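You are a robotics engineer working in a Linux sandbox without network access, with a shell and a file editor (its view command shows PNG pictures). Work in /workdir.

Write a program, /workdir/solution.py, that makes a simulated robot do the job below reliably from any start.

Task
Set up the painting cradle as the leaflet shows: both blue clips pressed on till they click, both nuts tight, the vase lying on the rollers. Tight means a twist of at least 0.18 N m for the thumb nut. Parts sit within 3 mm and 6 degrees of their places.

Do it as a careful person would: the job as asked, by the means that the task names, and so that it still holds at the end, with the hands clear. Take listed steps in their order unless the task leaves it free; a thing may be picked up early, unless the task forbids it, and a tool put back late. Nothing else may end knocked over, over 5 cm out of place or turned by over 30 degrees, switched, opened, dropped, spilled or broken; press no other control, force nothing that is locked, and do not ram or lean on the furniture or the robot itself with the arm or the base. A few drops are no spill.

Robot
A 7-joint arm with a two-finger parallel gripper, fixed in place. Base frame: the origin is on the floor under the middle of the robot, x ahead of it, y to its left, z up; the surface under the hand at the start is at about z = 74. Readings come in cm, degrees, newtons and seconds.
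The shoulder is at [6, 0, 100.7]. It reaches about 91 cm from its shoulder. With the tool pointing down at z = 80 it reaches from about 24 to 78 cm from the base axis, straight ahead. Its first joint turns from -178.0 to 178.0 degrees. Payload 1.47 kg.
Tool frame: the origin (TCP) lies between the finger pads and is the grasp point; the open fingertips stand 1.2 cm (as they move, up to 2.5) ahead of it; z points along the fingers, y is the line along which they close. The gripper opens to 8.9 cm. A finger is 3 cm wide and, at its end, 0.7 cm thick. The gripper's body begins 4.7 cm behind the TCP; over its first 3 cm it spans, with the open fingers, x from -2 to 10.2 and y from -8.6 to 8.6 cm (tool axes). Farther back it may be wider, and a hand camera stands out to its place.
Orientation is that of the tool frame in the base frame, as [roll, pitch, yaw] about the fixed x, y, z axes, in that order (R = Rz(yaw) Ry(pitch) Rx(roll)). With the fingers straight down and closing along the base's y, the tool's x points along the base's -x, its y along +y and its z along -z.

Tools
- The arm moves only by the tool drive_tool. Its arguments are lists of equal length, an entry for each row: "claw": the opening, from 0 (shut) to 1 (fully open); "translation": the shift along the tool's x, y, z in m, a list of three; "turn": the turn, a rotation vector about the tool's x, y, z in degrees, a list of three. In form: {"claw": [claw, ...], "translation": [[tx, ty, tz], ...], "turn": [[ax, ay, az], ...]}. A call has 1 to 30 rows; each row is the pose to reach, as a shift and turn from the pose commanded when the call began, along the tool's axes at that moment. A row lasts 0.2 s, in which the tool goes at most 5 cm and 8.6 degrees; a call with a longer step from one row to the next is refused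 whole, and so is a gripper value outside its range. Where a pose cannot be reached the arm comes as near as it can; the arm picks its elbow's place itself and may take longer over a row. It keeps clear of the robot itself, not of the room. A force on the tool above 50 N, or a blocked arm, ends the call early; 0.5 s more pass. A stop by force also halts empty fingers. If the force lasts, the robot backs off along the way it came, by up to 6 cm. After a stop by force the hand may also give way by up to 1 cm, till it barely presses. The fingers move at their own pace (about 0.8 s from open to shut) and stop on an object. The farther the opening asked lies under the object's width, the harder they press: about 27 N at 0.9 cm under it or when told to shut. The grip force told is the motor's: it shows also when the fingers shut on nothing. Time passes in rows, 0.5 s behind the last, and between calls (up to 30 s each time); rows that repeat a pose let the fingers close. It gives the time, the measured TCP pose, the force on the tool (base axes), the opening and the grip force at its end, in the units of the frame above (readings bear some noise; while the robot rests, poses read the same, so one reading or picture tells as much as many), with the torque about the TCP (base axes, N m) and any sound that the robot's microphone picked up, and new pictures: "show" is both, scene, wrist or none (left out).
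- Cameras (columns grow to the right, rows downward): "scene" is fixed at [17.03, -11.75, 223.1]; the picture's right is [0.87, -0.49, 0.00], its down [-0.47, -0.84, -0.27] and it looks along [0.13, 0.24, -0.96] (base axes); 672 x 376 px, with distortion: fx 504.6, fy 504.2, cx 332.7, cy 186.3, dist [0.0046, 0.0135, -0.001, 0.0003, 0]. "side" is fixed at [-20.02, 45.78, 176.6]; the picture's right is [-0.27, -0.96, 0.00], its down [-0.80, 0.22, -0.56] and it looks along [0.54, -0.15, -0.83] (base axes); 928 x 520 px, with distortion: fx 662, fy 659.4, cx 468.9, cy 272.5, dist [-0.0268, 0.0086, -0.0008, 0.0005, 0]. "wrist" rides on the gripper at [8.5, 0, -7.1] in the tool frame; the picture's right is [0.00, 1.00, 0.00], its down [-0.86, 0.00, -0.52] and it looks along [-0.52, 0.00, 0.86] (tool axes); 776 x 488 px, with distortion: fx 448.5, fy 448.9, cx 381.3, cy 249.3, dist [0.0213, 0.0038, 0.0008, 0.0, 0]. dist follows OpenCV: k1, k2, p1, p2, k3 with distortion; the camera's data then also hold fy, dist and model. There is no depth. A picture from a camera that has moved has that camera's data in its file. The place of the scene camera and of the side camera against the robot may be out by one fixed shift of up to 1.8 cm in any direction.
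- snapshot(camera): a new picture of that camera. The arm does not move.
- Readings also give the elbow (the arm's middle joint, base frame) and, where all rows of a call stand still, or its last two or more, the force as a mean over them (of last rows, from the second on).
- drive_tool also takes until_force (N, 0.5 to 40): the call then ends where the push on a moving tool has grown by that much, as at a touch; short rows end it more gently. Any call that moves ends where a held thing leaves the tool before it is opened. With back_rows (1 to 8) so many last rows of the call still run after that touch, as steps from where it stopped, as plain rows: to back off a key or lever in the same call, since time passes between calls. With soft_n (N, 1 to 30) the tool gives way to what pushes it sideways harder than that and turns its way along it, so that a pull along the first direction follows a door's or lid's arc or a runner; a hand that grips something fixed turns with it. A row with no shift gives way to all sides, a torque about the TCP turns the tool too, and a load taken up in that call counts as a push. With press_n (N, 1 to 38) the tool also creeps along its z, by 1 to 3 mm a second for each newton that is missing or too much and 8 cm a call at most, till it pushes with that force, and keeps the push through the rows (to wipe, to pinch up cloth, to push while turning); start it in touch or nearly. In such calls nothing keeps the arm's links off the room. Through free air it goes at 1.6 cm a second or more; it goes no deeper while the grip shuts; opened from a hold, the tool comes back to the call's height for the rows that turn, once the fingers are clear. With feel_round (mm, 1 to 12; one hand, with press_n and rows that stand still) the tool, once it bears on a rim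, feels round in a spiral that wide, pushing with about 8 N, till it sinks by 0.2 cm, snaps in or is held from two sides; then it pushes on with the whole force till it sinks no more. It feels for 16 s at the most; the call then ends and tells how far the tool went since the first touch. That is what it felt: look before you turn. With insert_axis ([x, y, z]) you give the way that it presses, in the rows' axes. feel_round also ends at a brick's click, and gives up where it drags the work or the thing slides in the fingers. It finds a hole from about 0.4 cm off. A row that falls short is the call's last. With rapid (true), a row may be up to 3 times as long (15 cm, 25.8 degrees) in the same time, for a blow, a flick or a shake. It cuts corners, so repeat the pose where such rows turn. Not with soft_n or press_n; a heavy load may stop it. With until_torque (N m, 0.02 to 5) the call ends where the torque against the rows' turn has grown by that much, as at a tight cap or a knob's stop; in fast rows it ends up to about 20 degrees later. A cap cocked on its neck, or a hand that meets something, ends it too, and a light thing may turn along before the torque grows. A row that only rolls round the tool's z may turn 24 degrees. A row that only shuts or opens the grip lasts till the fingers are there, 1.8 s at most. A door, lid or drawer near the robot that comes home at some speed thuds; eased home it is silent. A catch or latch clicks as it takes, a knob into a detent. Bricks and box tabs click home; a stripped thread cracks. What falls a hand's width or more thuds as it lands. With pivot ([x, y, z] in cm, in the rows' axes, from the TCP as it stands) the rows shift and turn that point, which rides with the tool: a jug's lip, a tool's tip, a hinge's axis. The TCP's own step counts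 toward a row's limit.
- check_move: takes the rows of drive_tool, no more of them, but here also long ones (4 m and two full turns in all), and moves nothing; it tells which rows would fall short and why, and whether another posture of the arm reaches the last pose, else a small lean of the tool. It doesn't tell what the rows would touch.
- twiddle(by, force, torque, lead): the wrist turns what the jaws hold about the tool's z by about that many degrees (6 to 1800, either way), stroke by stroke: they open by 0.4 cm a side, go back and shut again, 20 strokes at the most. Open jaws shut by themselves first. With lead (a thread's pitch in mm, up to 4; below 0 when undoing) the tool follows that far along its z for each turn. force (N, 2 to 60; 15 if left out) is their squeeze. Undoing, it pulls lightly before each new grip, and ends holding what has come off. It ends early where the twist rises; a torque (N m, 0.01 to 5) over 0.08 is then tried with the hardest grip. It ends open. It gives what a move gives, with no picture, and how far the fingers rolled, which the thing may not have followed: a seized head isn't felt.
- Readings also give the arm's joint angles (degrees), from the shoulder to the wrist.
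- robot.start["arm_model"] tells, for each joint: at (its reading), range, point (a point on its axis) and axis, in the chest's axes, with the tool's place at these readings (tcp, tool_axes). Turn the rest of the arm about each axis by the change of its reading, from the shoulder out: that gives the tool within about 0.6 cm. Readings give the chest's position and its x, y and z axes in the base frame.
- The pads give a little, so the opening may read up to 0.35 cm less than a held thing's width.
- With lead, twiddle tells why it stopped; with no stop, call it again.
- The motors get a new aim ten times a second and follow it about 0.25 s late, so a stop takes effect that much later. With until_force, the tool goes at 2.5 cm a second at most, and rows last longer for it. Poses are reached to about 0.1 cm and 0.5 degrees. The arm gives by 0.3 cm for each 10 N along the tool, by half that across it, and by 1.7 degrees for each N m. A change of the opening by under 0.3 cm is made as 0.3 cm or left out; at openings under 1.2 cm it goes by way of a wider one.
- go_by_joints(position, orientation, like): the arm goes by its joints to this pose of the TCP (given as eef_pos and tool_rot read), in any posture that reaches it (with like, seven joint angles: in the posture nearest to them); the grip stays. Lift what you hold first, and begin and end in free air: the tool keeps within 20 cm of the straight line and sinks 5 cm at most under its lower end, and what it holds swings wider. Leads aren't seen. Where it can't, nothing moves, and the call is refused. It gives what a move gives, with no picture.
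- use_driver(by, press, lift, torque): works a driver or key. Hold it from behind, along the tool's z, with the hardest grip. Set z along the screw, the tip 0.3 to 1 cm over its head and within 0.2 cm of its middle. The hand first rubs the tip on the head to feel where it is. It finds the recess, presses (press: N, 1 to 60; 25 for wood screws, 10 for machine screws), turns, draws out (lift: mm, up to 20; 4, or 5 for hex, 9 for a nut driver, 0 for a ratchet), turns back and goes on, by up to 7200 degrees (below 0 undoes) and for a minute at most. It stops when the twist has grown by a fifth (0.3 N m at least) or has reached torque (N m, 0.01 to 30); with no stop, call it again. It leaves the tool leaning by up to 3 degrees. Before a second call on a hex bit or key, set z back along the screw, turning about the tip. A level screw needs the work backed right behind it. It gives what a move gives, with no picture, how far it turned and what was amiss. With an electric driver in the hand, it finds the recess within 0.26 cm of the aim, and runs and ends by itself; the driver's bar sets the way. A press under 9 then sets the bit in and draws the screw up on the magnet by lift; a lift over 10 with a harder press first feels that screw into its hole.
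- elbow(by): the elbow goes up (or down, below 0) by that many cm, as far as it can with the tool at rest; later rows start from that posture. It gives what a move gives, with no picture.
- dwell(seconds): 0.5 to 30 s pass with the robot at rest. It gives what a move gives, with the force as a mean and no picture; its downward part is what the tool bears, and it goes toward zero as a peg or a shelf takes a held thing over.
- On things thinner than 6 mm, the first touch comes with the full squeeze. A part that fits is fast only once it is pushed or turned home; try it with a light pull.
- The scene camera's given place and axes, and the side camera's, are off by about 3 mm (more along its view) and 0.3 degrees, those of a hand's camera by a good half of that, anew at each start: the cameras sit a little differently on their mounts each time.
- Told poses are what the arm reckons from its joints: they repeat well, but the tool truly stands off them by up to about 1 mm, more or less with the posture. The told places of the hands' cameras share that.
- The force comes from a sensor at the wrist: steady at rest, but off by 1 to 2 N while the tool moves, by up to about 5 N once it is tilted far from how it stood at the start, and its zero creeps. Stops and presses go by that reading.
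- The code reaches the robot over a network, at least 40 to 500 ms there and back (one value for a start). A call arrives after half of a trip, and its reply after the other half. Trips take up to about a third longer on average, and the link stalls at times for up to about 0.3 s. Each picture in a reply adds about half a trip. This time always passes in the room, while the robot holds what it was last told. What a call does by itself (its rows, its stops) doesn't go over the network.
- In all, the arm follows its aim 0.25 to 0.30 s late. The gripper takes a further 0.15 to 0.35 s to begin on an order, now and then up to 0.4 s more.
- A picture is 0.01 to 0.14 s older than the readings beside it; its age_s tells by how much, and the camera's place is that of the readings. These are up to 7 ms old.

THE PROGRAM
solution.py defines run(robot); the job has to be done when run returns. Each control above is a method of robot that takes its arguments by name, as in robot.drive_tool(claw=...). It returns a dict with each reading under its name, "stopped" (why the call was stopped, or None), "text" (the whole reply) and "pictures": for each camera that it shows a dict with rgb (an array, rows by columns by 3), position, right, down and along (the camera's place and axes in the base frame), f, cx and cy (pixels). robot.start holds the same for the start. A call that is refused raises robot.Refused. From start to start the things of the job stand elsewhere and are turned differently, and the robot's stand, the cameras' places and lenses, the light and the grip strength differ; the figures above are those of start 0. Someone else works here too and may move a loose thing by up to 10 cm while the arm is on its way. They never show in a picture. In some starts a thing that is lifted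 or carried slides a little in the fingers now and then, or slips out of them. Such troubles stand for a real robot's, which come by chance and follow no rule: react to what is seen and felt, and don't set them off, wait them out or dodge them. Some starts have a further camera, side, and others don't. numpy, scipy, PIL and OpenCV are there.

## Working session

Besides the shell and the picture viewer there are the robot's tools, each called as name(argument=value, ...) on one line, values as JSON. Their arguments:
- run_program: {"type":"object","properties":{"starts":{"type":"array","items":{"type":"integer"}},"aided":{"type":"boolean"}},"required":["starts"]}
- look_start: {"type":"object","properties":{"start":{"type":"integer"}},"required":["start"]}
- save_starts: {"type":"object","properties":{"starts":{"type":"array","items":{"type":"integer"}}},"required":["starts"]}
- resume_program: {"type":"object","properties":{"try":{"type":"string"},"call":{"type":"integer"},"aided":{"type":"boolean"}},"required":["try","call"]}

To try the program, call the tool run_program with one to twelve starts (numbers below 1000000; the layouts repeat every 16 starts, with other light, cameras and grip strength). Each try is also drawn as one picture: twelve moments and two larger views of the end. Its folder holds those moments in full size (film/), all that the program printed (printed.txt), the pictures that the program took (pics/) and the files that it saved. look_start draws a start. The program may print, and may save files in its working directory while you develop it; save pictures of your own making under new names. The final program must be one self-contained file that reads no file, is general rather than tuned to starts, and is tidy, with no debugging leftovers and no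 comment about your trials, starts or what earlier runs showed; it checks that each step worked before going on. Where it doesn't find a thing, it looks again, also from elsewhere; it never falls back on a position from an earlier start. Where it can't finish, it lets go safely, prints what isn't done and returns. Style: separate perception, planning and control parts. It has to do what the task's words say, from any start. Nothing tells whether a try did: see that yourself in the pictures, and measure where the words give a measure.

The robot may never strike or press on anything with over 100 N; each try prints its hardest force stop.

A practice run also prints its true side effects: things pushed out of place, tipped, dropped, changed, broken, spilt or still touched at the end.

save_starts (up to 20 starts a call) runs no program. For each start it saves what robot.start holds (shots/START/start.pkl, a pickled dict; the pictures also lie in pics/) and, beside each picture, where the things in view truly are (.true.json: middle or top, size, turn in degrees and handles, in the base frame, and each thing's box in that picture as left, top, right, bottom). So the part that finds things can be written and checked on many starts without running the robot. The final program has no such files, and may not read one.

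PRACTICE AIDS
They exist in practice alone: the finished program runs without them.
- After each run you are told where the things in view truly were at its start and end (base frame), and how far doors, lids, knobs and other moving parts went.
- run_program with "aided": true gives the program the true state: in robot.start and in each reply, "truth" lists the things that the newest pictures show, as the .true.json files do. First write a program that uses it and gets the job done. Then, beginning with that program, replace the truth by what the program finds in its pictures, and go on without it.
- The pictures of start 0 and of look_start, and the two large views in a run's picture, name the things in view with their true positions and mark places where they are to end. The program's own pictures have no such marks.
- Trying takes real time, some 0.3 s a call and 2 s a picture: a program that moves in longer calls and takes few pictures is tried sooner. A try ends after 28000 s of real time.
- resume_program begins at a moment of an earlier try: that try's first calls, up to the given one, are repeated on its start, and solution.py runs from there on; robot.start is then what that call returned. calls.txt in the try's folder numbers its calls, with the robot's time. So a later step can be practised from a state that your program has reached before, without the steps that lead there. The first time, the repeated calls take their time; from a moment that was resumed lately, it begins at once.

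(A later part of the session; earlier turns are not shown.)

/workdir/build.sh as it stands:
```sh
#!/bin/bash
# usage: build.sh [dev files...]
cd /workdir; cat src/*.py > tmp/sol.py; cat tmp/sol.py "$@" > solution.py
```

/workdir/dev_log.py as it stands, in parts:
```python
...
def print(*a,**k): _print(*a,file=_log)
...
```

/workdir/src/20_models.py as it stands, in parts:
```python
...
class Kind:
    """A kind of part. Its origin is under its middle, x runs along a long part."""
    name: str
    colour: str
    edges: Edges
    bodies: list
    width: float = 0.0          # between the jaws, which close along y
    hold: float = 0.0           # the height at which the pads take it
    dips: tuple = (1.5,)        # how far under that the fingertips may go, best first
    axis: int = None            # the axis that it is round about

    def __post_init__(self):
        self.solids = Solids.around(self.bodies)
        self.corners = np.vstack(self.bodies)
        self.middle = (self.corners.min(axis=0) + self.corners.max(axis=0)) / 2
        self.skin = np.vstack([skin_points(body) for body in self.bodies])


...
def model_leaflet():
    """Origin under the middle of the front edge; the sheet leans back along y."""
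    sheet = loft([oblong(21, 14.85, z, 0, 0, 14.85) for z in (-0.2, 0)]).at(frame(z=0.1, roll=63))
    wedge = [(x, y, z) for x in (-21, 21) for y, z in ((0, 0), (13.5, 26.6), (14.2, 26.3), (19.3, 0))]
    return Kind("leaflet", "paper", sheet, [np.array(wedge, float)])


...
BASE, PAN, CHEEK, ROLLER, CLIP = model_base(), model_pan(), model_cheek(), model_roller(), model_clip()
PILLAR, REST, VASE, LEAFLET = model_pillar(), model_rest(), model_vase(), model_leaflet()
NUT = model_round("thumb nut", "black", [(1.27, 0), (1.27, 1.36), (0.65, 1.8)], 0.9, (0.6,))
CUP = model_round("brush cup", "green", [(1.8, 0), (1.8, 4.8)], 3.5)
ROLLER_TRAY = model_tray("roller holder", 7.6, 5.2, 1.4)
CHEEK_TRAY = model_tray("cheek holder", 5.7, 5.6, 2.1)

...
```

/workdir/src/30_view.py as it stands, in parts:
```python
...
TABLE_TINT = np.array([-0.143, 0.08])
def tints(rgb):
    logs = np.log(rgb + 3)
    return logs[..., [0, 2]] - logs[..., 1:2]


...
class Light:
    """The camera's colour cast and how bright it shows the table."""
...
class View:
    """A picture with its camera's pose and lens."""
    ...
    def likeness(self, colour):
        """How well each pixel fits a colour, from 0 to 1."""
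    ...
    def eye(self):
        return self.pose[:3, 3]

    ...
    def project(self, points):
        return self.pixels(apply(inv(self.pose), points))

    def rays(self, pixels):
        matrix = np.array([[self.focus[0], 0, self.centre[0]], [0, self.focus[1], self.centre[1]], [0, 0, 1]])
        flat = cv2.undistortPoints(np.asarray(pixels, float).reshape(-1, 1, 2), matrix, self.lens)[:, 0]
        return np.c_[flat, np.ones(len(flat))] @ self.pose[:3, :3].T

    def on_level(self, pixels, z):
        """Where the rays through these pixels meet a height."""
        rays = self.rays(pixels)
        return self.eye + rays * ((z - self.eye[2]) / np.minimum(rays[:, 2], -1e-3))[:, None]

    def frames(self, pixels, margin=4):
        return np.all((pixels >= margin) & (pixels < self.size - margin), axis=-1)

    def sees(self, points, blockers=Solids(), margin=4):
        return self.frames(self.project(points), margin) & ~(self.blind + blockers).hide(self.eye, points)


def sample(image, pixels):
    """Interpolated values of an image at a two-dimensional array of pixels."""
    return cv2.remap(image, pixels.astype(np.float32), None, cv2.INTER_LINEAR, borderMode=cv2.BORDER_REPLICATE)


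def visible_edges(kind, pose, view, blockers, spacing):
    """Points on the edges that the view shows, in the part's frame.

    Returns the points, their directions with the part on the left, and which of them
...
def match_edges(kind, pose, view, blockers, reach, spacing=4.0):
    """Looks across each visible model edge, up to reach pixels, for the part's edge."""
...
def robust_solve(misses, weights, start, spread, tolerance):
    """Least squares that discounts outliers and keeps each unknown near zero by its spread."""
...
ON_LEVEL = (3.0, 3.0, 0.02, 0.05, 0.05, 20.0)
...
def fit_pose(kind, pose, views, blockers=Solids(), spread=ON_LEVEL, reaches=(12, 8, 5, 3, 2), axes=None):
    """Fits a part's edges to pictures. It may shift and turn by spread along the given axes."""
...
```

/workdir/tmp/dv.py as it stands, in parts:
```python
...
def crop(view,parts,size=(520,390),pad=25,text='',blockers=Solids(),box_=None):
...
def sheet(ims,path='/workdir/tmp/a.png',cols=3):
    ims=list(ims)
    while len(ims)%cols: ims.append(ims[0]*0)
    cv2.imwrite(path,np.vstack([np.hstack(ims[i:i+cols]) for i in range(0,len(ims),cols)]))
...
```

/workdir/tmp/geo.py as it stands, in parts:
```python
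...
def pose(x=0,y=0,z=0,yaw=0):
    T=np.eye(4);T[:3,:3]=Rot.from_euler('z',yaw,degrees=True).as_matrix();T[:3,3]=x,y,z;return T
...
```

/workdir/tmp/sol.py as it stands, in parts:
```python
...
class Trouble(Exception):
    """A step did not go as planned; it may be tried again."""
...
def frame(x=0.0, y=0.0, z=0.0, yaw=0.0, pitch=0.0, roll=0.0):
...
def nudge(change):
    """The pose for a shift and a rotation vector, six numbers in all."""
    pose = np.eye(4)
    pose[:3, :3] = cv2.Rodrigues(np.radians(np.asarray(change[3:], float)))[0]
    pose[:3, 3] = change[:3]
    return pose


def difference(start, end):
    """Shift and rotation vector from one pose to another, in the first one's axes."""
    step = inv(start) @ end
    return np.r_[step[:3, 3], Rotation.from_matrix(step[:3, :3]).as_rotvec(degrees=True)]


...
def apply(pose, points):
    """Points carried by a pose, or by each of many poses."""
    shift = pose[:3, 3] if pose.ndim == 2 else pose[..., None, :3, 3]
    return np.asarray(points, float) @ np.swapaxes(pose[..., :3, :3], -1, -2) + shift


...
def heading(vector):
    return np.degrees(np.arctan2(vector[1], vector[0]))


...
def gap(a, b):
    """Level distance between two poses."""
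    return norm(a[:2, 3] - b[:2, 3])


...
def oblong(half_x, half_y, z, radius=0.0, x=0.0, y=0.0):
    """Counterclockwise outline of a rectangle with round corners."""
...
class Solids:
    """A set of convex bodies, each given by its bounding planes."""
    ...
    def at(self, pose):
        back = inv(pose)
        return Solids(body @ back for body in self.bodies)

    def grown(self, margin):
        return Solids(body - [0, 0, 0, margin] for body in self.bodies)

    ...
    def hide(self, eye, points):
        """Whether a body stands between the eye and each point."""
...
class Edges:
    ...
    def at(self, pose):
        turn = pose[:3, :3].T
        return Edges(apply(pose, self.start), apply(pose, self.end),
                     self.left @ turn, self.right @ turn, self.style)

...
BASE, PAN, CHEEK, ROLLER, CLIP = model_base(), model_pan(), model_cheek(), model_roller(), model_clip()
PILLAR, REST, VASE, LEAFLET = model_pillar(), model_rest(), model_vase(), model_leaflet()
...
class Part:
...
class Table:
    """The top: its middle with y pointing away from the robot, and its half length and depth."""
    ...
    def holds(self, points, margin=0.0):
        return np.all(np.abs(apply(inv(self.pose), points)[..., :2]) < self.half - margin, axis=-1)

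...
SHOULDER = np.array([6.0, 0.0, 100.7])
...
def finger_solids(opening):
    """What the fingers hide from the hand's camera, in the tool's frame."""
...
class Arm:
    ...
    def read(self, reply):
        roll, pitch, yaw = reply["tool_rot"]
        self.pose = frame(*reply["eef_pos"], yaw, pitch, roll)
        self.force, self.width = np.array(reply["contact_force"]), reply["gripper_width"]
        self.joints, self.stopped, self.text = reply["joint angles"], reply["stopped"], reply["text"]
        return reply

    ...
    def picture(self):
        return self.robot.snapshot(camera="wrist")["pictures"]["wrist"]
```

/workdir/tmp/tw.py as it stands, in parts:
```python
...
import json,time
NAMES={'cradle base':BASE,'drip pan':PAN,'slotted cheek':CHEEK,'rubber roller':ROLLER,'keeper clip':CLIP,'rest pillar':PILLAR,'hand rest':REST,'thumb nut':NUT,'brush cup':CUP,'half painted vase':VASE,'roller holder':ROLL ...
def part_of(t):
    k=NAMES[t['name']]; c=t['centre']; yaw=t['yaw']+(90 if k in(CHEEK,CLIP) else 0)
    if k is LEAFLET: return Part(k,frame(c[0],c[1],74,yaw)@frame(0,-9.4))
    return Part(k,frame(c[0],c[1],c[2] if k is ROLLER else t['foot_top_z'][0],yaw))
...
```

```bash
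cd /workdir && cat > src/40_scene.py <<'E'
# ======================================================================
# Perception: finding things
# ======================================================================

TABLE_HEIGHT = 74.0
CELL = 0.3


def measure_light(picture):
    """White balance and exposure from a picture that shows a good share of the blue table."""
    rgb = cv2.GaussianBlur(picture["rgb"].astype(np.float32), (0, 0), 3)[::4, ::4].reshape(-1, 3)
    rgb = rgb[rgb.mean(axis=1) > 40]
    tint = tints(rgb)
    blueness = tint[:, 1] - tint[:, 0]
    table = np.abs(blueness - np.percentile(blueness, 88)) < 0.06
    return Light(np.median(tint[table], axis=0) - TABLE_TINT, float(np.median(rgb[table].mean(axis=1))))


def find_table(views, z):
    """The rectangle round what the views show of the table's top."""
    points = []
    for view in views:
        mask = cv2.morphologyEx((view.likeness("table") > 0.7).astype(np.uint8), cv2.MORPH_OPEN, np.ones((9, 9)))
        points.append(view.on_level(4 * np.argwhere(mask[::4, ::4])[:, ::-1], z)[:, :2])
    cells = np.vstack(points) - SHOULDER[:2] + 150
    cells = cells[((cells >= 0) & (cells < 300)).all(axis=1)].astype(int)
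    plan = np.zeros((300, 300), np.uint8)
    plan[cells[:, 1], cells[:, 0]] = 1
    count, labels = cv2.connectedComponents(cv2.dilate(plan, np.ones((5, 5))))
    if count < 2:
        raise Trouble("the table is not in view")
    cells = np.argwhere(plan * (labels == np.bincount(labels[plan > 0]).argmax()))[:, ::-1]
    middle, size, angle = cv2.minAreaRect(cells.astype(np.float32))
    middle = np.array(middle) + 0.5 - 150
    yaw = angle + 90 * (size[1] > size[0])
    if np.sin(np.radians(heading(middle) - yaw)) < 0:
        yaw += 180
    return Table(frame(*(middle + SHOULDER[:2]), z, yaw), np.sort(size)[::-1] / 2)


def colour_map(colour, height, views, table, blockers):
    """A plan of the table: how well the views agree on a colour at this height above each cell."""
    xs, ys = (np.arange(-half - 3, half + 3, CELL) for half in table.half)
    cells = apply(table.pose, np.stack([*np.meshgrid(xs, ys), np.full((len(ys), len(xs)), height)], axis=-1))
    total, weight = np.zeros((2, len(ys), len(xs)), np.float32)
    for view in views:
        pixels = view.project(cells)
        trust = sample(view.open_area(blockers), pixels) * view.frames(pixels) / norm(cells - view.eye, axis=2) ** 3
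        total += trust * sample(view.likeness(colour), pixels)
        weight += trust
    return cells, total / (weight + 1e-12) * table.holds(cells, -1.0)


def stencil(outline, yaw):
    """A filter that answers with 1 to a patch of this outline on bare ground."""
    size = 2 * int(norm(outline[:, :2], axis=1).max() / CELL) + 13
    corners = apply(frame(yaw=yaw), outline)[:, :2] / CELL + size // 2
    inside = np.zeros((size, size), np.uint8)
    cv2.fillConvexPoly(inside, cv2.convexHull(np.round(corners * 16).astype(np.int32)), 1, shift=4)
    inside = cv2.erode(inside, cv2.getStructuringElement(cv2.MORPH_CROSS, (3, 3)))
    ring = cv2.dilate(inside, np.ones((9, 9))) - cv2.dilate(inside, np.ones((3, 3)))
    return (inside / inside.sum() - ring / ring.sum()).astype(np.float32)


def candidates(kind, stance, views, table, blockers, most):
    """Likely poses of a part that rests in this stance, by its colour and outline."""
    outline = apply(stance, kind.edges.start)
    height = 0.0 if kind is LEAFLET else outline[:, 2].mean()
    cells, plan = colour_map(kind.colour, height, views, table, blockers)
    upright_round = kind.axis == 2 and stance[2, 2] ** 2 > 0.9
    yaws = [0] if upright_round else range(-24, 25, 3) if kind is LEAFLET else range(-90, 90, 6)
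    answers = np.array([cv2.filter2D(plan.astype(np.float32), -1, stencil(outline, yaw),
                                     borderType=cv2.BORDER_CONSTANT) for yaw in yaws])
    merit, found = answers.max(axis=0), []
    apart = 0.9 * np.ptp(outline[:, :2], axis=0).min() + 0.6
    while len(found) < most and merit.max() > 0.12:
        cell = np.unravel_index(merit.argmax(), merit.shape)
        yaw = heading(table.pose[:3, 0]) + yaws[answers[:, cell[0], cell[1]].argmax()]
        found.append(Part(kind, frame(*cells[cell][:2], table.z, yaw) @ stance, merit[cell]))
        merit[norm(cells - cells[cell], axis=2) < apart] = 0
    return found


def best_views(part, views, blockers, most=4):
    """The views that show a part best."""
    points = apply(part.pose, part.kind.edges.start[::3])
    merits = np.array([view.sees(points, blockers).mean() ** 2 / norm(view.eye - part.middle) for view in views])
    return [views[i] for i in np.argsort(-merits)[:most] if merits[i] > 0]


def refit(part, views, blockers, slack=1.0, spread=ON_LEVEL):
    """A part's pose as the views show it, when it is within slack of where it was taken to be."""
    views = best_views(part, views, blockers)
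    if not views:
        return Part(part.kind, part.pose, 0.0)
    widest = np.clip(slack * views[0].focus[0] / norm(views[0].eye - part.middle), 5, 30)
    reaches = np.round(np.geomspace(widest, 2, 6))
    fit = fit_pose(part.kind, part.pose, views, blockers, spread, reaches)
    return Part(part.kind, fit.pose, fit.score)


def calibrate(base, views, blockers):
    """The camera's error on its mount and the base's pose, from views taken all round the base."""
    x = np.zeros(12)
    spread = [0.2] * 3 + [0.25] * 3 + [1, 1, 0.5, 0.03, 0.03, 2]
    for reach in (8, 5, 3, 2, 2):
        for view in views:
            view.pose = view.told @ nudge(x[:6])
        found = [match_edges(BASE, base.pose @ nudge(x[6:]), view, blockers, reach) for view in views]

        def misses(y):
            return np.concatenate([m.misses(inv(m.view.told @ nudge(y[:6])) @ base.pose @ nudge(y[6:])) for m in found])

        weights = np.concatenate([m.weights for m in found]) * 0.1
        x, _ = robust_solve(misses, weights, x, spread, max(0.8, reach / 3))
    return x[:6], Part(BASE, base.pose @ nudge(x[6:]))


E
python - <<'E'
p='src/30_view.py'; s=open(p).read()
s=s.replace('''        return self.frames(self.project(points), margin) & ~(self.blind + blockers).hide(self.eye, points)
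''','''        return self.frames(self.project(points), margin) & ~(self.blind + blockers).hide(self.eye, points)

    def open_area(self, blockers):
        """A picture that is 0 where the fingers or the blockers show, else 1."""
        if blockers not in self.maps:
            grid = np.stack(np.meshgrid(*(np.arange(3, size, 6) for size in self.size)), axis=-1)
            hidden = (self.blind + blockers).hide(self.eye, self.eye + 200 * self.rays(grid))
            area = cv2.erode((~hidden).reshape(grid.shape[:2]).astype(np.float32), np.ones((3, 3)))
            self.maps[blockers] = cv2.resize(area, tuple(self.size.tolist()))
        return self.maps[blockers]
''')
open(p,'w').write(s)
E
./build.sh; cat > tmp/ld.py <<'E'
import sys; sys.path.insert(0,'/workdir/tmp')
from tw import *
import glob,os
def load(run):
    """list of (meta, picture) for the wrist pictures of a run"""
    meta=pickle.load(open(f'/workdir/runs/{run}/meta.pkl','rb')); fs=sorted(glob.glob(f'/workdir/runs/{run}/pics/*_wrist.json'))[1:]
    out=[]
    for m,f in zip(meta[len(meta)-len(fs):] if len(meta)>len(fs) else meta,fs[len(fs)-len(meta):] if len(fs)>len(meta) else fs):
        p=json.load(open(f)); p['rgb']=cv2.imread(f[:-4]+'png')[...,::-1].copy(); m['tool']=frame(*m['pos'],*m['rot'][::-1]); m['file']=os.path.basename(f)[:3]; out.append((m,p))
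    return out
def mkview(m,p,light,err=np.zeros(6)): return View(p,light,err,finger_solids(round(m['width'],1)).grown(.15).at(m['tool']))
def truth_of(data):
    T={}
    for m,p in data:
        for t in m['truth'] or []:
            T[(t['name'],tuple(np.round(np.array(t['centre'])/1.5)))]=t
    P=[]
    for t in T.values():
        q=part_of(t)
        if not any(o.kind is q.kind and gap(o.pose,q.pose)<1 for o in P): P.append(q)
    return P
SURV=[os.path.basename(d) for d in sorted(glob.glob('/workdir/runs/00[67]_start*'),key=lambda d:int(d.split('start')[1])) if os.path.exists(d+'/meta.pkl')]
E
cat > tmp/t3.py <<'E'
from ld import *
for run in SURV:
    D=load(run); T=truth_of(D); t0=time.time()
    L=measure_light(D[1][1]); L0=measure_light(D[0][1]); V=[mkview(m,p,L) for m,p in D]
    t1=find_table(V[:2],74); tb=find_table(V[:11],74)
    b=[p for p in T if p.kind is BASE][0]; lf=[p for p in T if p.kind is LEAFLET][0]
    s=f"{run} L {L.cast.round(2)} {L.level:.0f} d{(L0.cast-L.cast).round(2)} half {t1.half.round(0)} {tb.half.round(1)} yaw {heading(tb.pose[:3,0]):.1f} base@{apply(inv(tb.pose),b.pose[:3,3])[:2].round(0)}"
    c=candidates(LEAFLET,np.eye(4),V[:2],t1,Solids(),1)[0]; f=refit(c,V[:2],Solids(),2.0)
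    s+=f" leaf {c.score:.2f} {difference(lf.pose,c.pose)[[0,1,5]].round(1)} {f.score:.2f} {difference(lf.pose,f.pose)[[0,1,5]].round(1)}"
    c=candidates(BASE,frame(z=0),V[:2],t1,f.solids,1)[0]; fs=[refit(Part(BASE,c.pose@frame(yaw=a)),V[:2],f.solids) for a in(0,180)]; g=max(fs,key=lambda p:p.score)
    s+=f" base {c.score:.2f} {[round(float(q.score),2) for q in fs]} {difference(b.pose,g.pose)[[0,1,5]].round(1)}"
    e,g=calibrate(g,V[11:],f.solids)
    s+=f" cal {e.round(2)} {difference(b.pose,g.pose)[[0,1,2,5]].round(2)}"
    print(s,f'{time.time()-t0:.0f}s')
    pickle.dump((L,e,g.pose,tb.pose,tb.half),open(f'tmp/cal_{run}.pkl','wb'))
E
python tmp/t3.py
```

```text
Traceback (most recent call last):
  File "/workdir/tmp/t3.py", line 3, in <module>
    D=load(run); T=truth_of(D); t0=time.time()
                   ~~~~~~~~^^^
  File "/workdir/tmp/ld.py", line 19, in truth_of
    q=part_of(t)
  File "/workdir/tmp/tw.py", line 7, in part_of
    k=NAMES[t['name']]; c=t['centre']; yaw=t['yaw']+(90 if k in(CHEEK,CLIP) else 0)
      ~~~~~^^^^^^^^^^^
KeyError: 'cheek holder'
```

```bash
cd /workdir && sed -i "s/'leaflet':LEAFLET}/'leaflet':LEAFLET,'cheek holder':CHEEK_TRAY}/; s/if k in(CHEEK,CLIP)/if k in(CHEEK,CLIP,CHEEK_TRAY)/" tmp/tw.py && python - <<'E'
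import pickle,glob
S=set()
for f in glob.glob('runs/00[67]*/meta.pkl'):
    for m in pickle.load(open(f,'rb')):
        for t in m['truth']: S.add((t['name'],tuple(t['size'])))
print(S)
E
python tmp/t3.py
```

```text
{('half painted vase', (5.0, 5.0, 12.1)), ('thumb nut', (2.6, 2.6, 1.8)), ('slotted cheek', (1.2, 9.0, 6.4)), ('hand rest', (25.6, 2.8, 1.2)), ('keeper clip', (2.0, 7.6, 1.8)), ('rubber roller', (17.2, 2.8, 2.8)), ('cradle base', (30.0, 17.0, 10.1)), ('brush cup', (3.6, 3.6, 4.8)), ('cheek holder', (11.2, 11.6, 2.0)), ('leaflet', (42.0, 19.3, 26.5)), ('drip pan', (10.9, 5.4, 1.8)), ('rest pillar', (2.2, 2.2, 5.8)), ('roller holder', (15.2, 10.4, 1.4))}
006_start16 L [ 0.02 -0.03] 98 d[ 0. -0.] half [58. 29.] [60.5 29.3] yaw -45.0 base@[-0. -8.] leaf 0.44 [-5.1 -0.2 -1. ] 0.53 [-4.3  0.1 -0.3] base 0.81 [0.96, 0.74] [-0.1  0.1 -0. ] cal [ 0.08  0.03 -0.06  0.03 -0.05  0.06] [ 0.06  0.08  0.02 -0.16] 1s
007_start17 L [-0.01 -0.02] 92 d[ 0. -0.] half [58. 29.] [60.5 29.3] yaw -45.0 base@[ 1. -8.] leaf 0.46 [-5.4 -0.2 -0. ] 0.52 [-4.1  0.3  0. ] base 0.83 [0.98, 0.7] [-0.2  0.2  0. ] cal [ 0.13  0.04  0.28 -0.05  0.09  0.01] [ 0.    0.1  -0.02  0.03] 1s
006_start18 L [ 0.01 -0.02] 116 d[-0.01  0.01] half [58. 29.] [59.5 29. ] yaw -90.0 base@[ 0. -8.] leaf 0.38 [ 7.3 11.9 -1. ] 0.40 [ 7.7 11.8  0.3] base 0.80 [0.94, 0.74] [ 0.1 -0.1 -0.1] cal [ 0.07  0.01 -0.03  0.18 -0.02 -0.12] [-0.01  0.08  0.    0.18] 1s
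006_start19 L [ 0.01 -0.  ] 82 d[ 0. -0.] half [57. 29.] [60.5 29.3] yaw -45.0 base@[-1. -7.] leaf 0.43 [13.9 12.7 -0. ] 0.22 [14.4 13.  -0.8] base 0.68 [0.7, 0.98] [ 0.1 -0.1 -0.2] cal [-0.05  0.04  0.16 -0.1  -0.04 -0.01] [ 0.06  0.03 -0.01 -0.22] 1s
006_start20 L [-0.02 -0.  ] 91 d[-0.01  0.01] half [60. 29.] [60. 29.] yaw -90.0 base@[-0. -8.] leaf 0.38 [-1.7 -1.4  3. ] 0.73 [ 0.1 -0.2 -0.4] base 0.83 [0.98, 0.71] [ 0.2 -0.1 -0.1] cal [-0.05 -0.11  0.02 -0.1  -0.01  0.1 ] [ 0.1  -0.01 -0.04 -0.24] 1s
007_start21 L [-0.01 -0.01] 101 d[-0.  0.] half [58. 29.] [60.5 29.3] yaw -45.0 base@[-0. -8.] leaf 0.44 [-3.5 -0.5 -1. ] 0.46 [-3.3  0.  -0.4] base 0.81 [0.99, 0.71] [ 0.  0. -0.] cal [ 0.05  0.17 -0.1  -0.12  0.07 -0.13] [-0.05 -0.16  0.01  0.28] 1s
007_start22 L [ 0.05 -0.06] 105 d[ 0. -0.] half [60. 29.] [60.1 29.3] yaw -45.0 base@[-0. -4.] leaf 0.43 [-4.1 -0.8  3. ] 0.55 [-4.   0.4 -0.1] base 0.77 [0.7, 0.95] [ 0.3 -0.3  0.1] cal [ 0.1   0.02 -0.12 -0.25  0.14 -0.15] [-0.06 -0.06  0.02  0.24] 1s
007_start24 L [-0.02 -0.02] 94 d[-0.  0.] half [60. 29.] [60.1 29.3] yaw -45.0 base@[ 0. -8.] leaf 0.43 [-2.8 -0.3 -0.5] 0.46 [-3.  -0.1 -0.3] base 0.84 [1.0, 0.68] [-0.1 -0.1 -0.2] cal [ 0.16 -0.1  -0.24 -0.1  -0.05  0.06] [ 0.04 -0.01 -0.02 -0.39] 1s
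007_start25 L [ 0.03 -0.05] 100 d[ 0. -0.] half [57. 29.] [60.5 29.7] yaw -45.0 base@[-0. -7.] leaf 0.47 [-3.5 -0.  -0.6] 0.52 [-3.7  0.1 -0.1] base 0.78 [0.95, 0.69] [-0.2 -0.  -0.2] cal [ 0.06 -0.14  0.32 -0.06  0.06 -0.04] [-0.05 -0.01  0.04 -0.17] 1s
007_start26 L [ 0.02 -0.04] 102 d[ 0. -0.] half [59. 29.] [60.5 29. ] yaw -90.0 base@[-1. -5.] leaf 0.40 [-4.1 -1.3  3. ] 0.43 [-3.8 -0.   0.1] base 0.74 [0.68, 0.95] [ 0.2  0.1 -0. ] cal [-0.    0.01  0.29 -0.07  0.03  0.15] [ 0.09  0.02 -0.02 -0.16] 1s
007_start27 L [0. 0.] 101 d[-0.    0.01] half [60. 30.] [60.8 29.7] yaw -45.0 base@[ 0. -8.] leaf 0.47 [-5.  0. -0.] 0.51 [-4.5  0.2 -0.1] base 0.79 [0.94, 0.73] [-0.3  0.2  0.1] cal [ 0.09  0.11  0.17 -0.26  0.11  0.02] [ 0.02 -0.04 -0.02 -0.19] 1s
007_start29 L [-0.07  0.02] 102 d[ 0. -0.] half [60. 29.] [60. 29.] yaw -90.0 base@[-0. -8.] leaf 0.42 [-2.9 -1.3  2. ] 0.47 [-3.2 -0.3  0. ] base 0.84 [0.98, 0.72] [ 0.1 -0.1  0.1] cal [ 0.   -0.03 -0.26  0.02 -0.07  0.04] [ 0.03 -0.01  0.01  0.06] 1s
007_start30 L [ 0.03 -0.03] 108 d[ 0. -0.] half [58. 29.] [60.1 29.3] yaw -45.0 base@[ 0. -7.] leaf 0.43 [-3.8 -1.1  2. ] 0.49 [-4.  -0.3 -0.5] base 0.85 [1.0, 0.71] [-0.  -0.2 -0.1] cal [-0.01 -0.06 -0.14  0.02 -0.1   0.04] [-0.05 -0.01  0.04 -0.1 ] 1s
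007_start31 L [ 0.03 -0.03] 96 d[-0.    0.01] half [60. 30.] [60.8 29.7] yaw -45.0 base@[ 0. -8.] leaf 0.46 [-3.7  0.1 -0. ] 0.49 [-3.6  0.5 -0.2] base 0.73 [0.76, 0.51] [ 0.1  0.4 -0.1] cal [-0.01 -0.02  0.56 -0.19 -0.02  0.01] [-0.08  0.1   0.06 -0.05] 1s
```

```bash
cd /workdir && python - <<'E'
p='src/20_models.py'; s=open(p).read()
s=s.replace('''    axis: int = None            # the axis that it is round about

    def __post_init__(self):
''','''    axis: int = None            # the axis that it is round about
    patch: np.ndarray = None    # the corners of what shows of its colour, if not all its edges

    def __post_init__(self):
        self.patch = self.edges.start if self.patch is None else self.patch
''')
s=s.replace('''sheet, [np.array(wedge, float)])''','''sheet, [np.array(wedge, float)], patch=oblong(21, 1.5, 0, 0, 0, 1.5))''').replace('5.7, 5.6, 2.1)','5.77, 5.57, 2.0)')
open(p,'w').write(s)
p='src/40_scene.py'; s=open(p).read()
s=s.replace('''    outline = apply(stance, kind.edges.start)
    height = 0.0 if kind is LEAFLET else outline[:, 2].mean()
    cells, plan = colour_map(kind.colour, height, views, table, blockers)
''','''    outline = apply(stance, kind.patch)
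    cells, plan = colour_map(kind.colour, outline[:, 2].mean(), views, table, blockers)
''')
open(p,'w').write(s)
E
./build.sh; cat > tmp/t4.py <<'E'
from ld import *
for run in SURV:
    D=load(run); T=truth_of(D); t0=time.time()
    L,e,bp,tp,th=pickle.load(open(f'tmp/cal_{run}.pkl','rb')); V=[mkview(m,p,L,e) for m,p in D]; tb=Table(tp,th)
    lf=[p for p in T if p.kind is LEAFLET][0]
    cs=candidates(LEAFLET,np.eye(4),V[:2],tb,Solids(),4); fs=[refit(c,V[:2],Solids(),2.0) for c in cs]; f=max(fs,key=lambda p:p.score)
    f=refit(f,V,Solids())
    s=f"{run} leaf {[round(float(c.score),2) for c in fs]} {difference(lf.pose,f.pose)[[0,1,5]].round(1)}"
    bl=f.solids
    for k,n in ((ROLLER_TRAY,1),(CHEEK_TRAY,1),(ROLLER,2),(REST,1),(PAN,1),(CLIP,2),(CUP,1),(VASE,1),(NUT,2),(PILLAR,2)):
        cs=candidates(k,frame(z=1.4*(k is ROLLER)),V[:11],tb,bl,n+3); s+=f'\n   {k.name[-6:]}'
        for c in cs:
            if np.all(np.abs(apply(inv(bp),c.middle)[:2])<[15,8.5]): continue
            g=refit(c,V[:11],bl); tr=[gap(q.pose,g.pose) for q in T if q.kind is k]; d=min(tr+[99])
            s+=f" {c.score:.2f}/{g.score:.2f}"+(f"*{d:.2f}" if d<2 else '')
    print(s.replace('\n   ',' |'),f'{time.time()-t0:.0f}s')
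E
python tmp/t4.py
```

```text
006_start16 leaf [0.88, 0.44, 0.51, 0.48] [-0.1  0.  -0.5] |holder 0.63/0.34 0.34/0.81*0.07 |holder 0.84/0.85*0.08 0.30/0.40 |roller 0.91/0.87*0.21 0.86/0.78*0.34 0.67/0.58 0.63/0.63 0.62/0.51 |d rest 0.93/0.67*0.05 0.79/0.53 0.78/0.48 0.66/0.48 |ip pan 0.83/0.87*0.09 0.37/0.24 0.36/0.12 0.35/0.13 |r clip 0.98/0.88*0.03 0.97/0.81*0.11 0.61/0.53*1.93 0.59/0.59 0.57/0.47 |sh cup 0.59/0.64*0.16 |vase 0.18/0.62*0.12 |mb nut 0.96/0.96*0.05 0.96/0.94*0.09 0.81/0.35 |pillar 0.88/1.00*0.03 0.71/0.41 0.71/0.51 0.68/1.00*0.11 0.68/0.39 6s
007_start17 leaf [0.86, 0.86, 0.47, 0.48] [-0.1  0.   0.1] |holder 0.66/0.84*0.06 0.64/0.32 |holder 0.84/0.91*0.11 0.53/0.36 |roller 0.96/1.00*0.08 0.92/0.86*0.23 0.69/0.67 0.68/0.67 0.68/0.63 |d rest 0.88/0.73*0.35 0.76/0.67 0.74/0.58 0.65/0.57 |ip pan 0.84/0.99*0.07 0.46/0.19 0.45/0.26 0.40/0.23 |r clip 0.97/0.92*0.08 0.97/0.85*0.04 0.61/0.64*0.97 0.60/0.55*1.34 0.59/0.58*1.29 |sh cup 0.54/0.73*0.13 |vase 0.25/0.62*0.06 |mb nut 0.96/1.00*0.11 0.90/0.92*0.04 0.59/0.23 |pillar 0.89/1.00*0.10 0.89/1.00*0.08 0.76/0.52 0.63/0.32 0.63/0.39 5s
006_start18 leaf [0.7, 0.71, 0.42, 0.39] [ 0.  -0.1  0.6] |holder 0.66/0.81*0.06 0.66/0.46 |holder 0.89/0.90*0.07 0.53/0.44 |roller 0.99/0.99*0.13 0.92/0.84*0.19 0.69/0.58 0.68/0.57 0.68/0.59 |d rest 0.87/0.96*0.08 0.74/0.78 0.72/0.74 0.63/0.58 |ip pan 0.67/0.54*1.79 0.28/0.43 0.28/0.15 0.26/0.13 |r clip 0.93/0.90*0.05 0.87/0.87*0.06 0.55/0.58*1.72 0.52/0.55*1.81 0.51/0.56*2.00 |sh cup 0.41/0.66*0.17 |vase |mb nut 0.96/1.00*0.12 0.92/0.89*0.17 0.66/0.61 0.66/0.50 |pillar 0.85/1.00*0.13 0.84/1.00*0.11 0.81/0.40 0.74/0.43 0.73/0.43 5s
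006_start19 leaf [0.73, 0.73, 0.4, 0.47] [-0.1 -0.2  0.1] |holder 0.65/0.41 0.31/0.37 |holder 0.78/0.90*0.06 0.29/0.41 |roller 0.91/0.88*0.64 0.91/0.89*0.27 0.70/0.65 0.67/0.67 0.65/0.65 |d rest 0.86/0.98*0.16 0.74/0.88 0.74/0.81*1.90 0.65/0.77 |ip pan 0.71/0.93*0.05 0.46/0.14 0.40/0.12 0.37/0.64 |r clip 0.94/0.75*0.16 0.91/0.89*0.20 0.56/0.34 0.54/0.59*1.49 0.52/0.42*1.87 |sh cup 0.50/0.69*0.07 |vase 0.14/0.62*0.05 |mb nut 0.95/1.00*0.11 0.90/1.00*0.10 0.60/0.25 0.60/0.32 |pillar 0.87/1.00*0.07 0.85/1.00*0.01 0.77/0.36 0.76/0.26 0.73/0.52 5s
006_start20 leaf [0.73, 0.53, 0.5, 0.46] [ 0.1 -0.3 -0.3] |holder 0.67/0.40 0.34/0.80*0.16 |holder 0.88/0.88*0.22 0.29/0.43 |roller 0.92/0.87*0.14 0.90/0.88*0.19 0.67/0.67 0.64/0.59 0.63/0.55 |d rest 0.88/0.94*0.05 0.76/0.84 0.75/0.71 0.67/0.74 |ip pan 0.75/0.90*0.12 0.32/0.14 0.30/0.30 0.28/0.12 |r clip 0.93/0.88*0.08 0.87/0.81*0.21 0.57/0.51*1.82 0.53/0.51 0.50/0.42 |sh cup 0.55/0.55*0.18 |vase |mb nut 0.95/0.87*0.03 0.93/0.93*0.07 0.69/0.38 0.63/0.37 |pillar 0.90/0.97*0.16 0.90/0.99*0.18 0.78/0.39 0.77/0.25 0.75/0.44 5s
007_start21 leaf [0.8, 0.8, 0.46, 0.45] [-0.1 -0.4 -0.3] |holder 0.66/0.85*0.23 0.64/0.40 |holder 0.85/0.74*0.11 0.53/0.26 |roller 0.96/0.90*0.23 0.95/0.84*0.24 0.68/0.53 0.67/0.54 0.67/0.71 |d rest 0.99/0.96*0.27 0.82/0.80 0.81/0.78 0.68/0.59 |ip pan 0.82/0.90*0.16 0.39/0.15 0.37/0.08 0.33/0.17 |r clip 0.93/0.77*0.19 0.93/0.77*0.29 0.56/0.38*1.95 0.55/0.39*1.78 0.53/0.38 |sh cup 0.51/0.61*0.09 |vase 0.16/0.58*0.22 |mb nut 0.93/0.69*0.30 0.93/0.82*0.21 0.69/0.30 0.63/0.32 |pillar 0.87/0.68*0.17 0.84/0.64*0.16 0.69/0.63 0.67/0.42 0.67/0.38 5s
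007_start22 leaf [0.84, 0.68, 0.5, 0.51] [0.2 0.  0. ] |holder 0.66/0.45 0.61/0.45 |holder 0.89/0.80*0.22 0.52/0.48 |roller 0.98/0.92*0.17 0.90/0.89*0.19 0.70/0.67 0.67/0.57 0.66/0.64 |d rest 0.96/0.62*0.14 0.81/0.44 0.80/0.52 0.69/0.39 |ip pan 0.74/0.98*0.15 0.42/0.18 0.36/0.22 0.32/0.17 |r clip 0.94/0.85*0.18 0.89/0.83*0.17 0.57/0.57*1.85 0.56/0.50*1.82 0.56/0.55*1.48 |sh cup 0.52/0.60*0.11 |vase |mb nut 0.96/0.96*0.08 0.94/1.00*0.08 0.69/0.54 0.64/0.28 |pillar 0.91/0.99*0.11 0.87/1.00*0.08 0.78/0.53 0.70/0.40 0.70/0.44 6s
007_start24 leaf [0.83, 0.83, 0.44, 0.46] [ 0.   0.  -0.4] |holder 0.91/0.93*0.14 0.62/0.36 |holder 0.83/0.74*0.01 0.74/0.43 |roller 0.96/0.82*0.09 0.93/0.86*0.22 0.68/0.57*1.62 0.65/0.46 0.64/0.56 |d rest 0.94/0.68*0.14 0.79/0.65 0.79/0.53 0.67/0.53 |ip pan 0.79/0.80*0.10 0.36/0.14 0.34/0.11 0.33/0.10 |r clip 0.96/0.91*0.09 0.89/0.86*0.13 0.58/0.59*1.52 0.58/0.60*1.75 0.55/0.45*1.32 |sh cup 0.56/0.62*0.11 0.12/0.05 |vase 0.15/0.47*0.14 |mb nut 0.97/0.85*0.15 0.92/0.78*0.02 0.68/0.34 0.62/0.36 |pillar 0.86/0.90*0.07 0.86/0.88*0.10 0.80/0.37 0.77/0.28 0.70/0.44 6s
007_start25 leaf [0.15, 0.95, 0.16, 0.17] [-0.1 -0.  -0.3] |holder 0.66/0.83*0.08 0.64/0.39 |holder 0.85/0.85*0.04 0.52/0.35 |roller 0.94/0.85*0.16 0.90/0.64*0.22 0.65/0.55 0.64/0.53 0.63/0.57 |d rest 0.95/0.71*0.21 0.79/0.58 0.79/0.55 0.67/0.48 |ip pan 0.79/0.79*0.14 0.45/0.18 0.41/0.20 0.34/0.19 |r clip 0.95/0.87*0.15 0.88/0.90*0.17 0.57/0.59 0.57/0.46*2.00 0.53/0.57 |sh cup 0.56/0.64*0.05 0.14/0.18 |vase 0.20/0.58*0.20 |mb nut 0.95/0.93*0.09 0.93/0.92*0.19 0.81/0.49 0.78/0.34 |pillar 0.89/1.00*0.04 0.67/0.47 0.67/1.00*0.10 0.64/0.45 0.60/0.37 6s
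007_start26 leaf [0.69, 0.48, 0.44, 0.46] [-0.1 -0.1 -0. ] |holder 0.65/0.40 0.61/0.39 |holder 0.79/0.89*0.14 0.53/0.45 |roller 0.99/0.96*0.10 0.93/0.85*0.33 0.70/0.60 0.68/0.60 0.67/0.61 |d rest 0.82/0.65*0.22 0.71/0.52 0.69/0.49 0.62/0.44 |ip pan 0.80/0.91*0.15 0.40/0.17 0.36/0.16 0.35/0.21 |r clip 0.97/0.88*0.11 0.96/0.81*0.19 0.61/0.63*1.31 0.59/0.60*1.45 0.55/0.50*1.56 |sh cup 0.68/0.67*0.02 |vase 0.15/0.60*0.13 |mb nut 0.96/1.00*0.11 0.95/0.97*0.14 0.60/0.33 0.60/0.50 |pillar 0.87/1.00*0.07 0.78/0.48 0.73/0.44 0.71/1.00*0.12 0.69/0.46 6s
007_start27 leaf [0.58, 0.91, 0.53, 0.51] [ 0.  -0.1  0.1] |holder 0.64/0.36 0.62/0.51 |holder 0.82/0.90*0.04 0.52/0.41 |roller 0.97/0.99*0.10 0.87/0.86*0.26 0.66/0.67 0.65/0.73 0.64/0.45 |d rest 0.96/0.67*0.15 0.80/0.50 0.79/0.51 0.67/0.43 |ip pan 0.81/0.99*0.19 0.51/0.19 0.44/0.23 0.39/0.15 |r clip 0.96/0.75*0.04 0.89/0.90*0.04 0.59/0.46*1.72 0.58/0.45 0.54/0.60*1.65 |sh cup 0.71/0.47*0.06 |vase 0.18/0.59*0.11 |mb nut 0.96/0.98*0.09 0.95/0.96*0.15 0.57/0.28 |pillar 0.90/0.99*0.06 0.84/1.00*0.09 0.71/0.35 0.65/0.22 0.62/0.44 6s
007_start29 leaf [0.75, 0.51, 0.47, 0.47] [-0.  -0.3 -0. ] |holder 0.65/0.39 0.63/0.79*0.04 |holder 0.84/0.85*0.05 0.53/0.49 |roller 0.97/0.96*0.10 0.89/0.80*0.30 0.68/0.64 0.68/0.61 0.62/0.49 |d rest 0.95/0.63*0.40 0.80/0.52 0.79/0.51 0.67/0.44 |ip pan 0.75/0.94*0.05 0.34/0.14 0.29/0.30 0.25/0.24 |r clip 0.95/0.87*0.07 0.87/0.89*0.06 0.58/0.53*1.72 0.55/0.55 0.53/0.65*1.98 |sh cup 0.52/0.54*0.15 |vase |mb nut 0.96/1.00*0.02 0.96/1.00*0.04 0.66/0.49 |pillar 0.87/0.97*0.05 0.83/1.00*0.05 0.79/0.44 0.73/0.54 0.73/0.33 6s
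007_start30 leaf [0.76, 0.76, 0.43, 0.46] [-0.1 -0.1 -0.5] |holder 0.64/0.42 0.63/0.84*0.14 |holder 0.86/0.85*0.06 0.53/0.38 |roller 0.96/0.95*0.11 0.85/0.93*0.62 0.67/0.66 0.65/0.61 0.62/0.52 |d rest 0.97/0.69*0.38 0.81/0.56 0.79/0.62 0.67/0.43 |ip pan 0.80/0.90*0.10 0.43/0.14 0.39/0.21 0.36/0.09 |r clip 0.96/0.92*0.11 0.87/0.82*0.07 0.60/0.55*1.68 0.55/0.61 0.52/0.47 |sh cup 0.56/0.52*0.03 0.12/0.06 |vase 0.13/0.48*0.14 |mb nut 0.97/0.93*0.12 0.96/1.00*0.19 0.66/0.24 0.65/0.37 |pillar 0.88/1.00*0.10 0.77/1.00*0.15 0.71/0.30 0.71/0.44 0.69/0.33 6s
007_start31 leaf [0.98, 0.98, 0.5, 0.92] [0.  0.1 0.1] |holder 0.64/0.40 0.62/0.51 |holder 0.81/0.97*0.09 0.52/0.39 |roller 0.96/0.98*0.12 0.87/0.81*0.48 0.71/0.73*1.89 0.66/0.61 0.63/0.43 |d rest 0.84/0.63*0.37 0.72/0.58 0.70/0.51 0.63/0.36 |ip pan 0.79/0.84*0.11 0.49/0.12 0.41/0.16 0.38/0.40 |r clip 0.95/0.95*0.19 0.90/0.83*0.20 0.59/0.65*1.18 0.58/0.62*1.00 0.54/0.50*1.99 |sh cup 0.65/0.64*0.18 |vase 0.12/0.62*0.17 |mb nut 0.97/0.98*0.09 0.87/0.90*0.14 0.66/0.25 0.61/0.24 |pillar 0.90/1.00*0.17 0.84/1.00*0.09 0.67/0.16 0.63/0.41 0.63/0.18 6s
```

```bash
cd /workdir && cat > tmp/t5.py <<'E'
from ld import *
ims=[]
for run,k in (('006_start18',PAN),('006_start18',VASE),('007_start30',REST),('007_start30',ROLLER),('007_start27',CUP),('007_start22',CHEEK)):
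    D=load(run); T=truth_of(D)
    L,e,bp,tp,th=pickle.load(open(f'tmp/cal_{run}.pkl','rb')); V=[mkview(m,p,L,e) for m,p in D]
    bl=[p for p in T if p.kind is LEAFLET][0].solids
    q=[p for p in T if p.kind is k][0]; g=refit(q,V[:11],bl); print(k.name,g.score,difference(q.pose,g.pose).round(2))
    for v in (best_views(q,V[:11],bl)*3)[:3]:
        a=crop(v,[(k,g.pose)],(260,250),12); ims.append(a)
        v2=View.__new__(View); v2.__dict__.update(v.__dict__); v2.rgb=v.likeness(k.colour)[...,None]*np.ones(3,np.float32)*1.6*L.level; ims.append(crop(v2,[(k,g.pose)],(260,250),12))
sheet(ims,cols=6)
E
python tmp/t5.py
```

```text
drip pan 0.81735986 [-0.09 -0.15  0.03 -0.    0.    0.79]
vase 0.6249897 [ 0.03  0.13 -0.01  0.    0.   -3.76]
hand rest 0.6989557 [-0.04 -0.37  0.   -0.   -0.   -1.08]
rubber roller 0.95681065 [-0.08  0.07  0.05  0.    0.   -0.34]
brush cup 0.43887138 [ 0.05  0.03 -0.   -0.    0.   15.6 ]
slotted cheek 0.73996496 [ 0.02 -0.21 -0.01 -0.01  0.    0.3 ]
```

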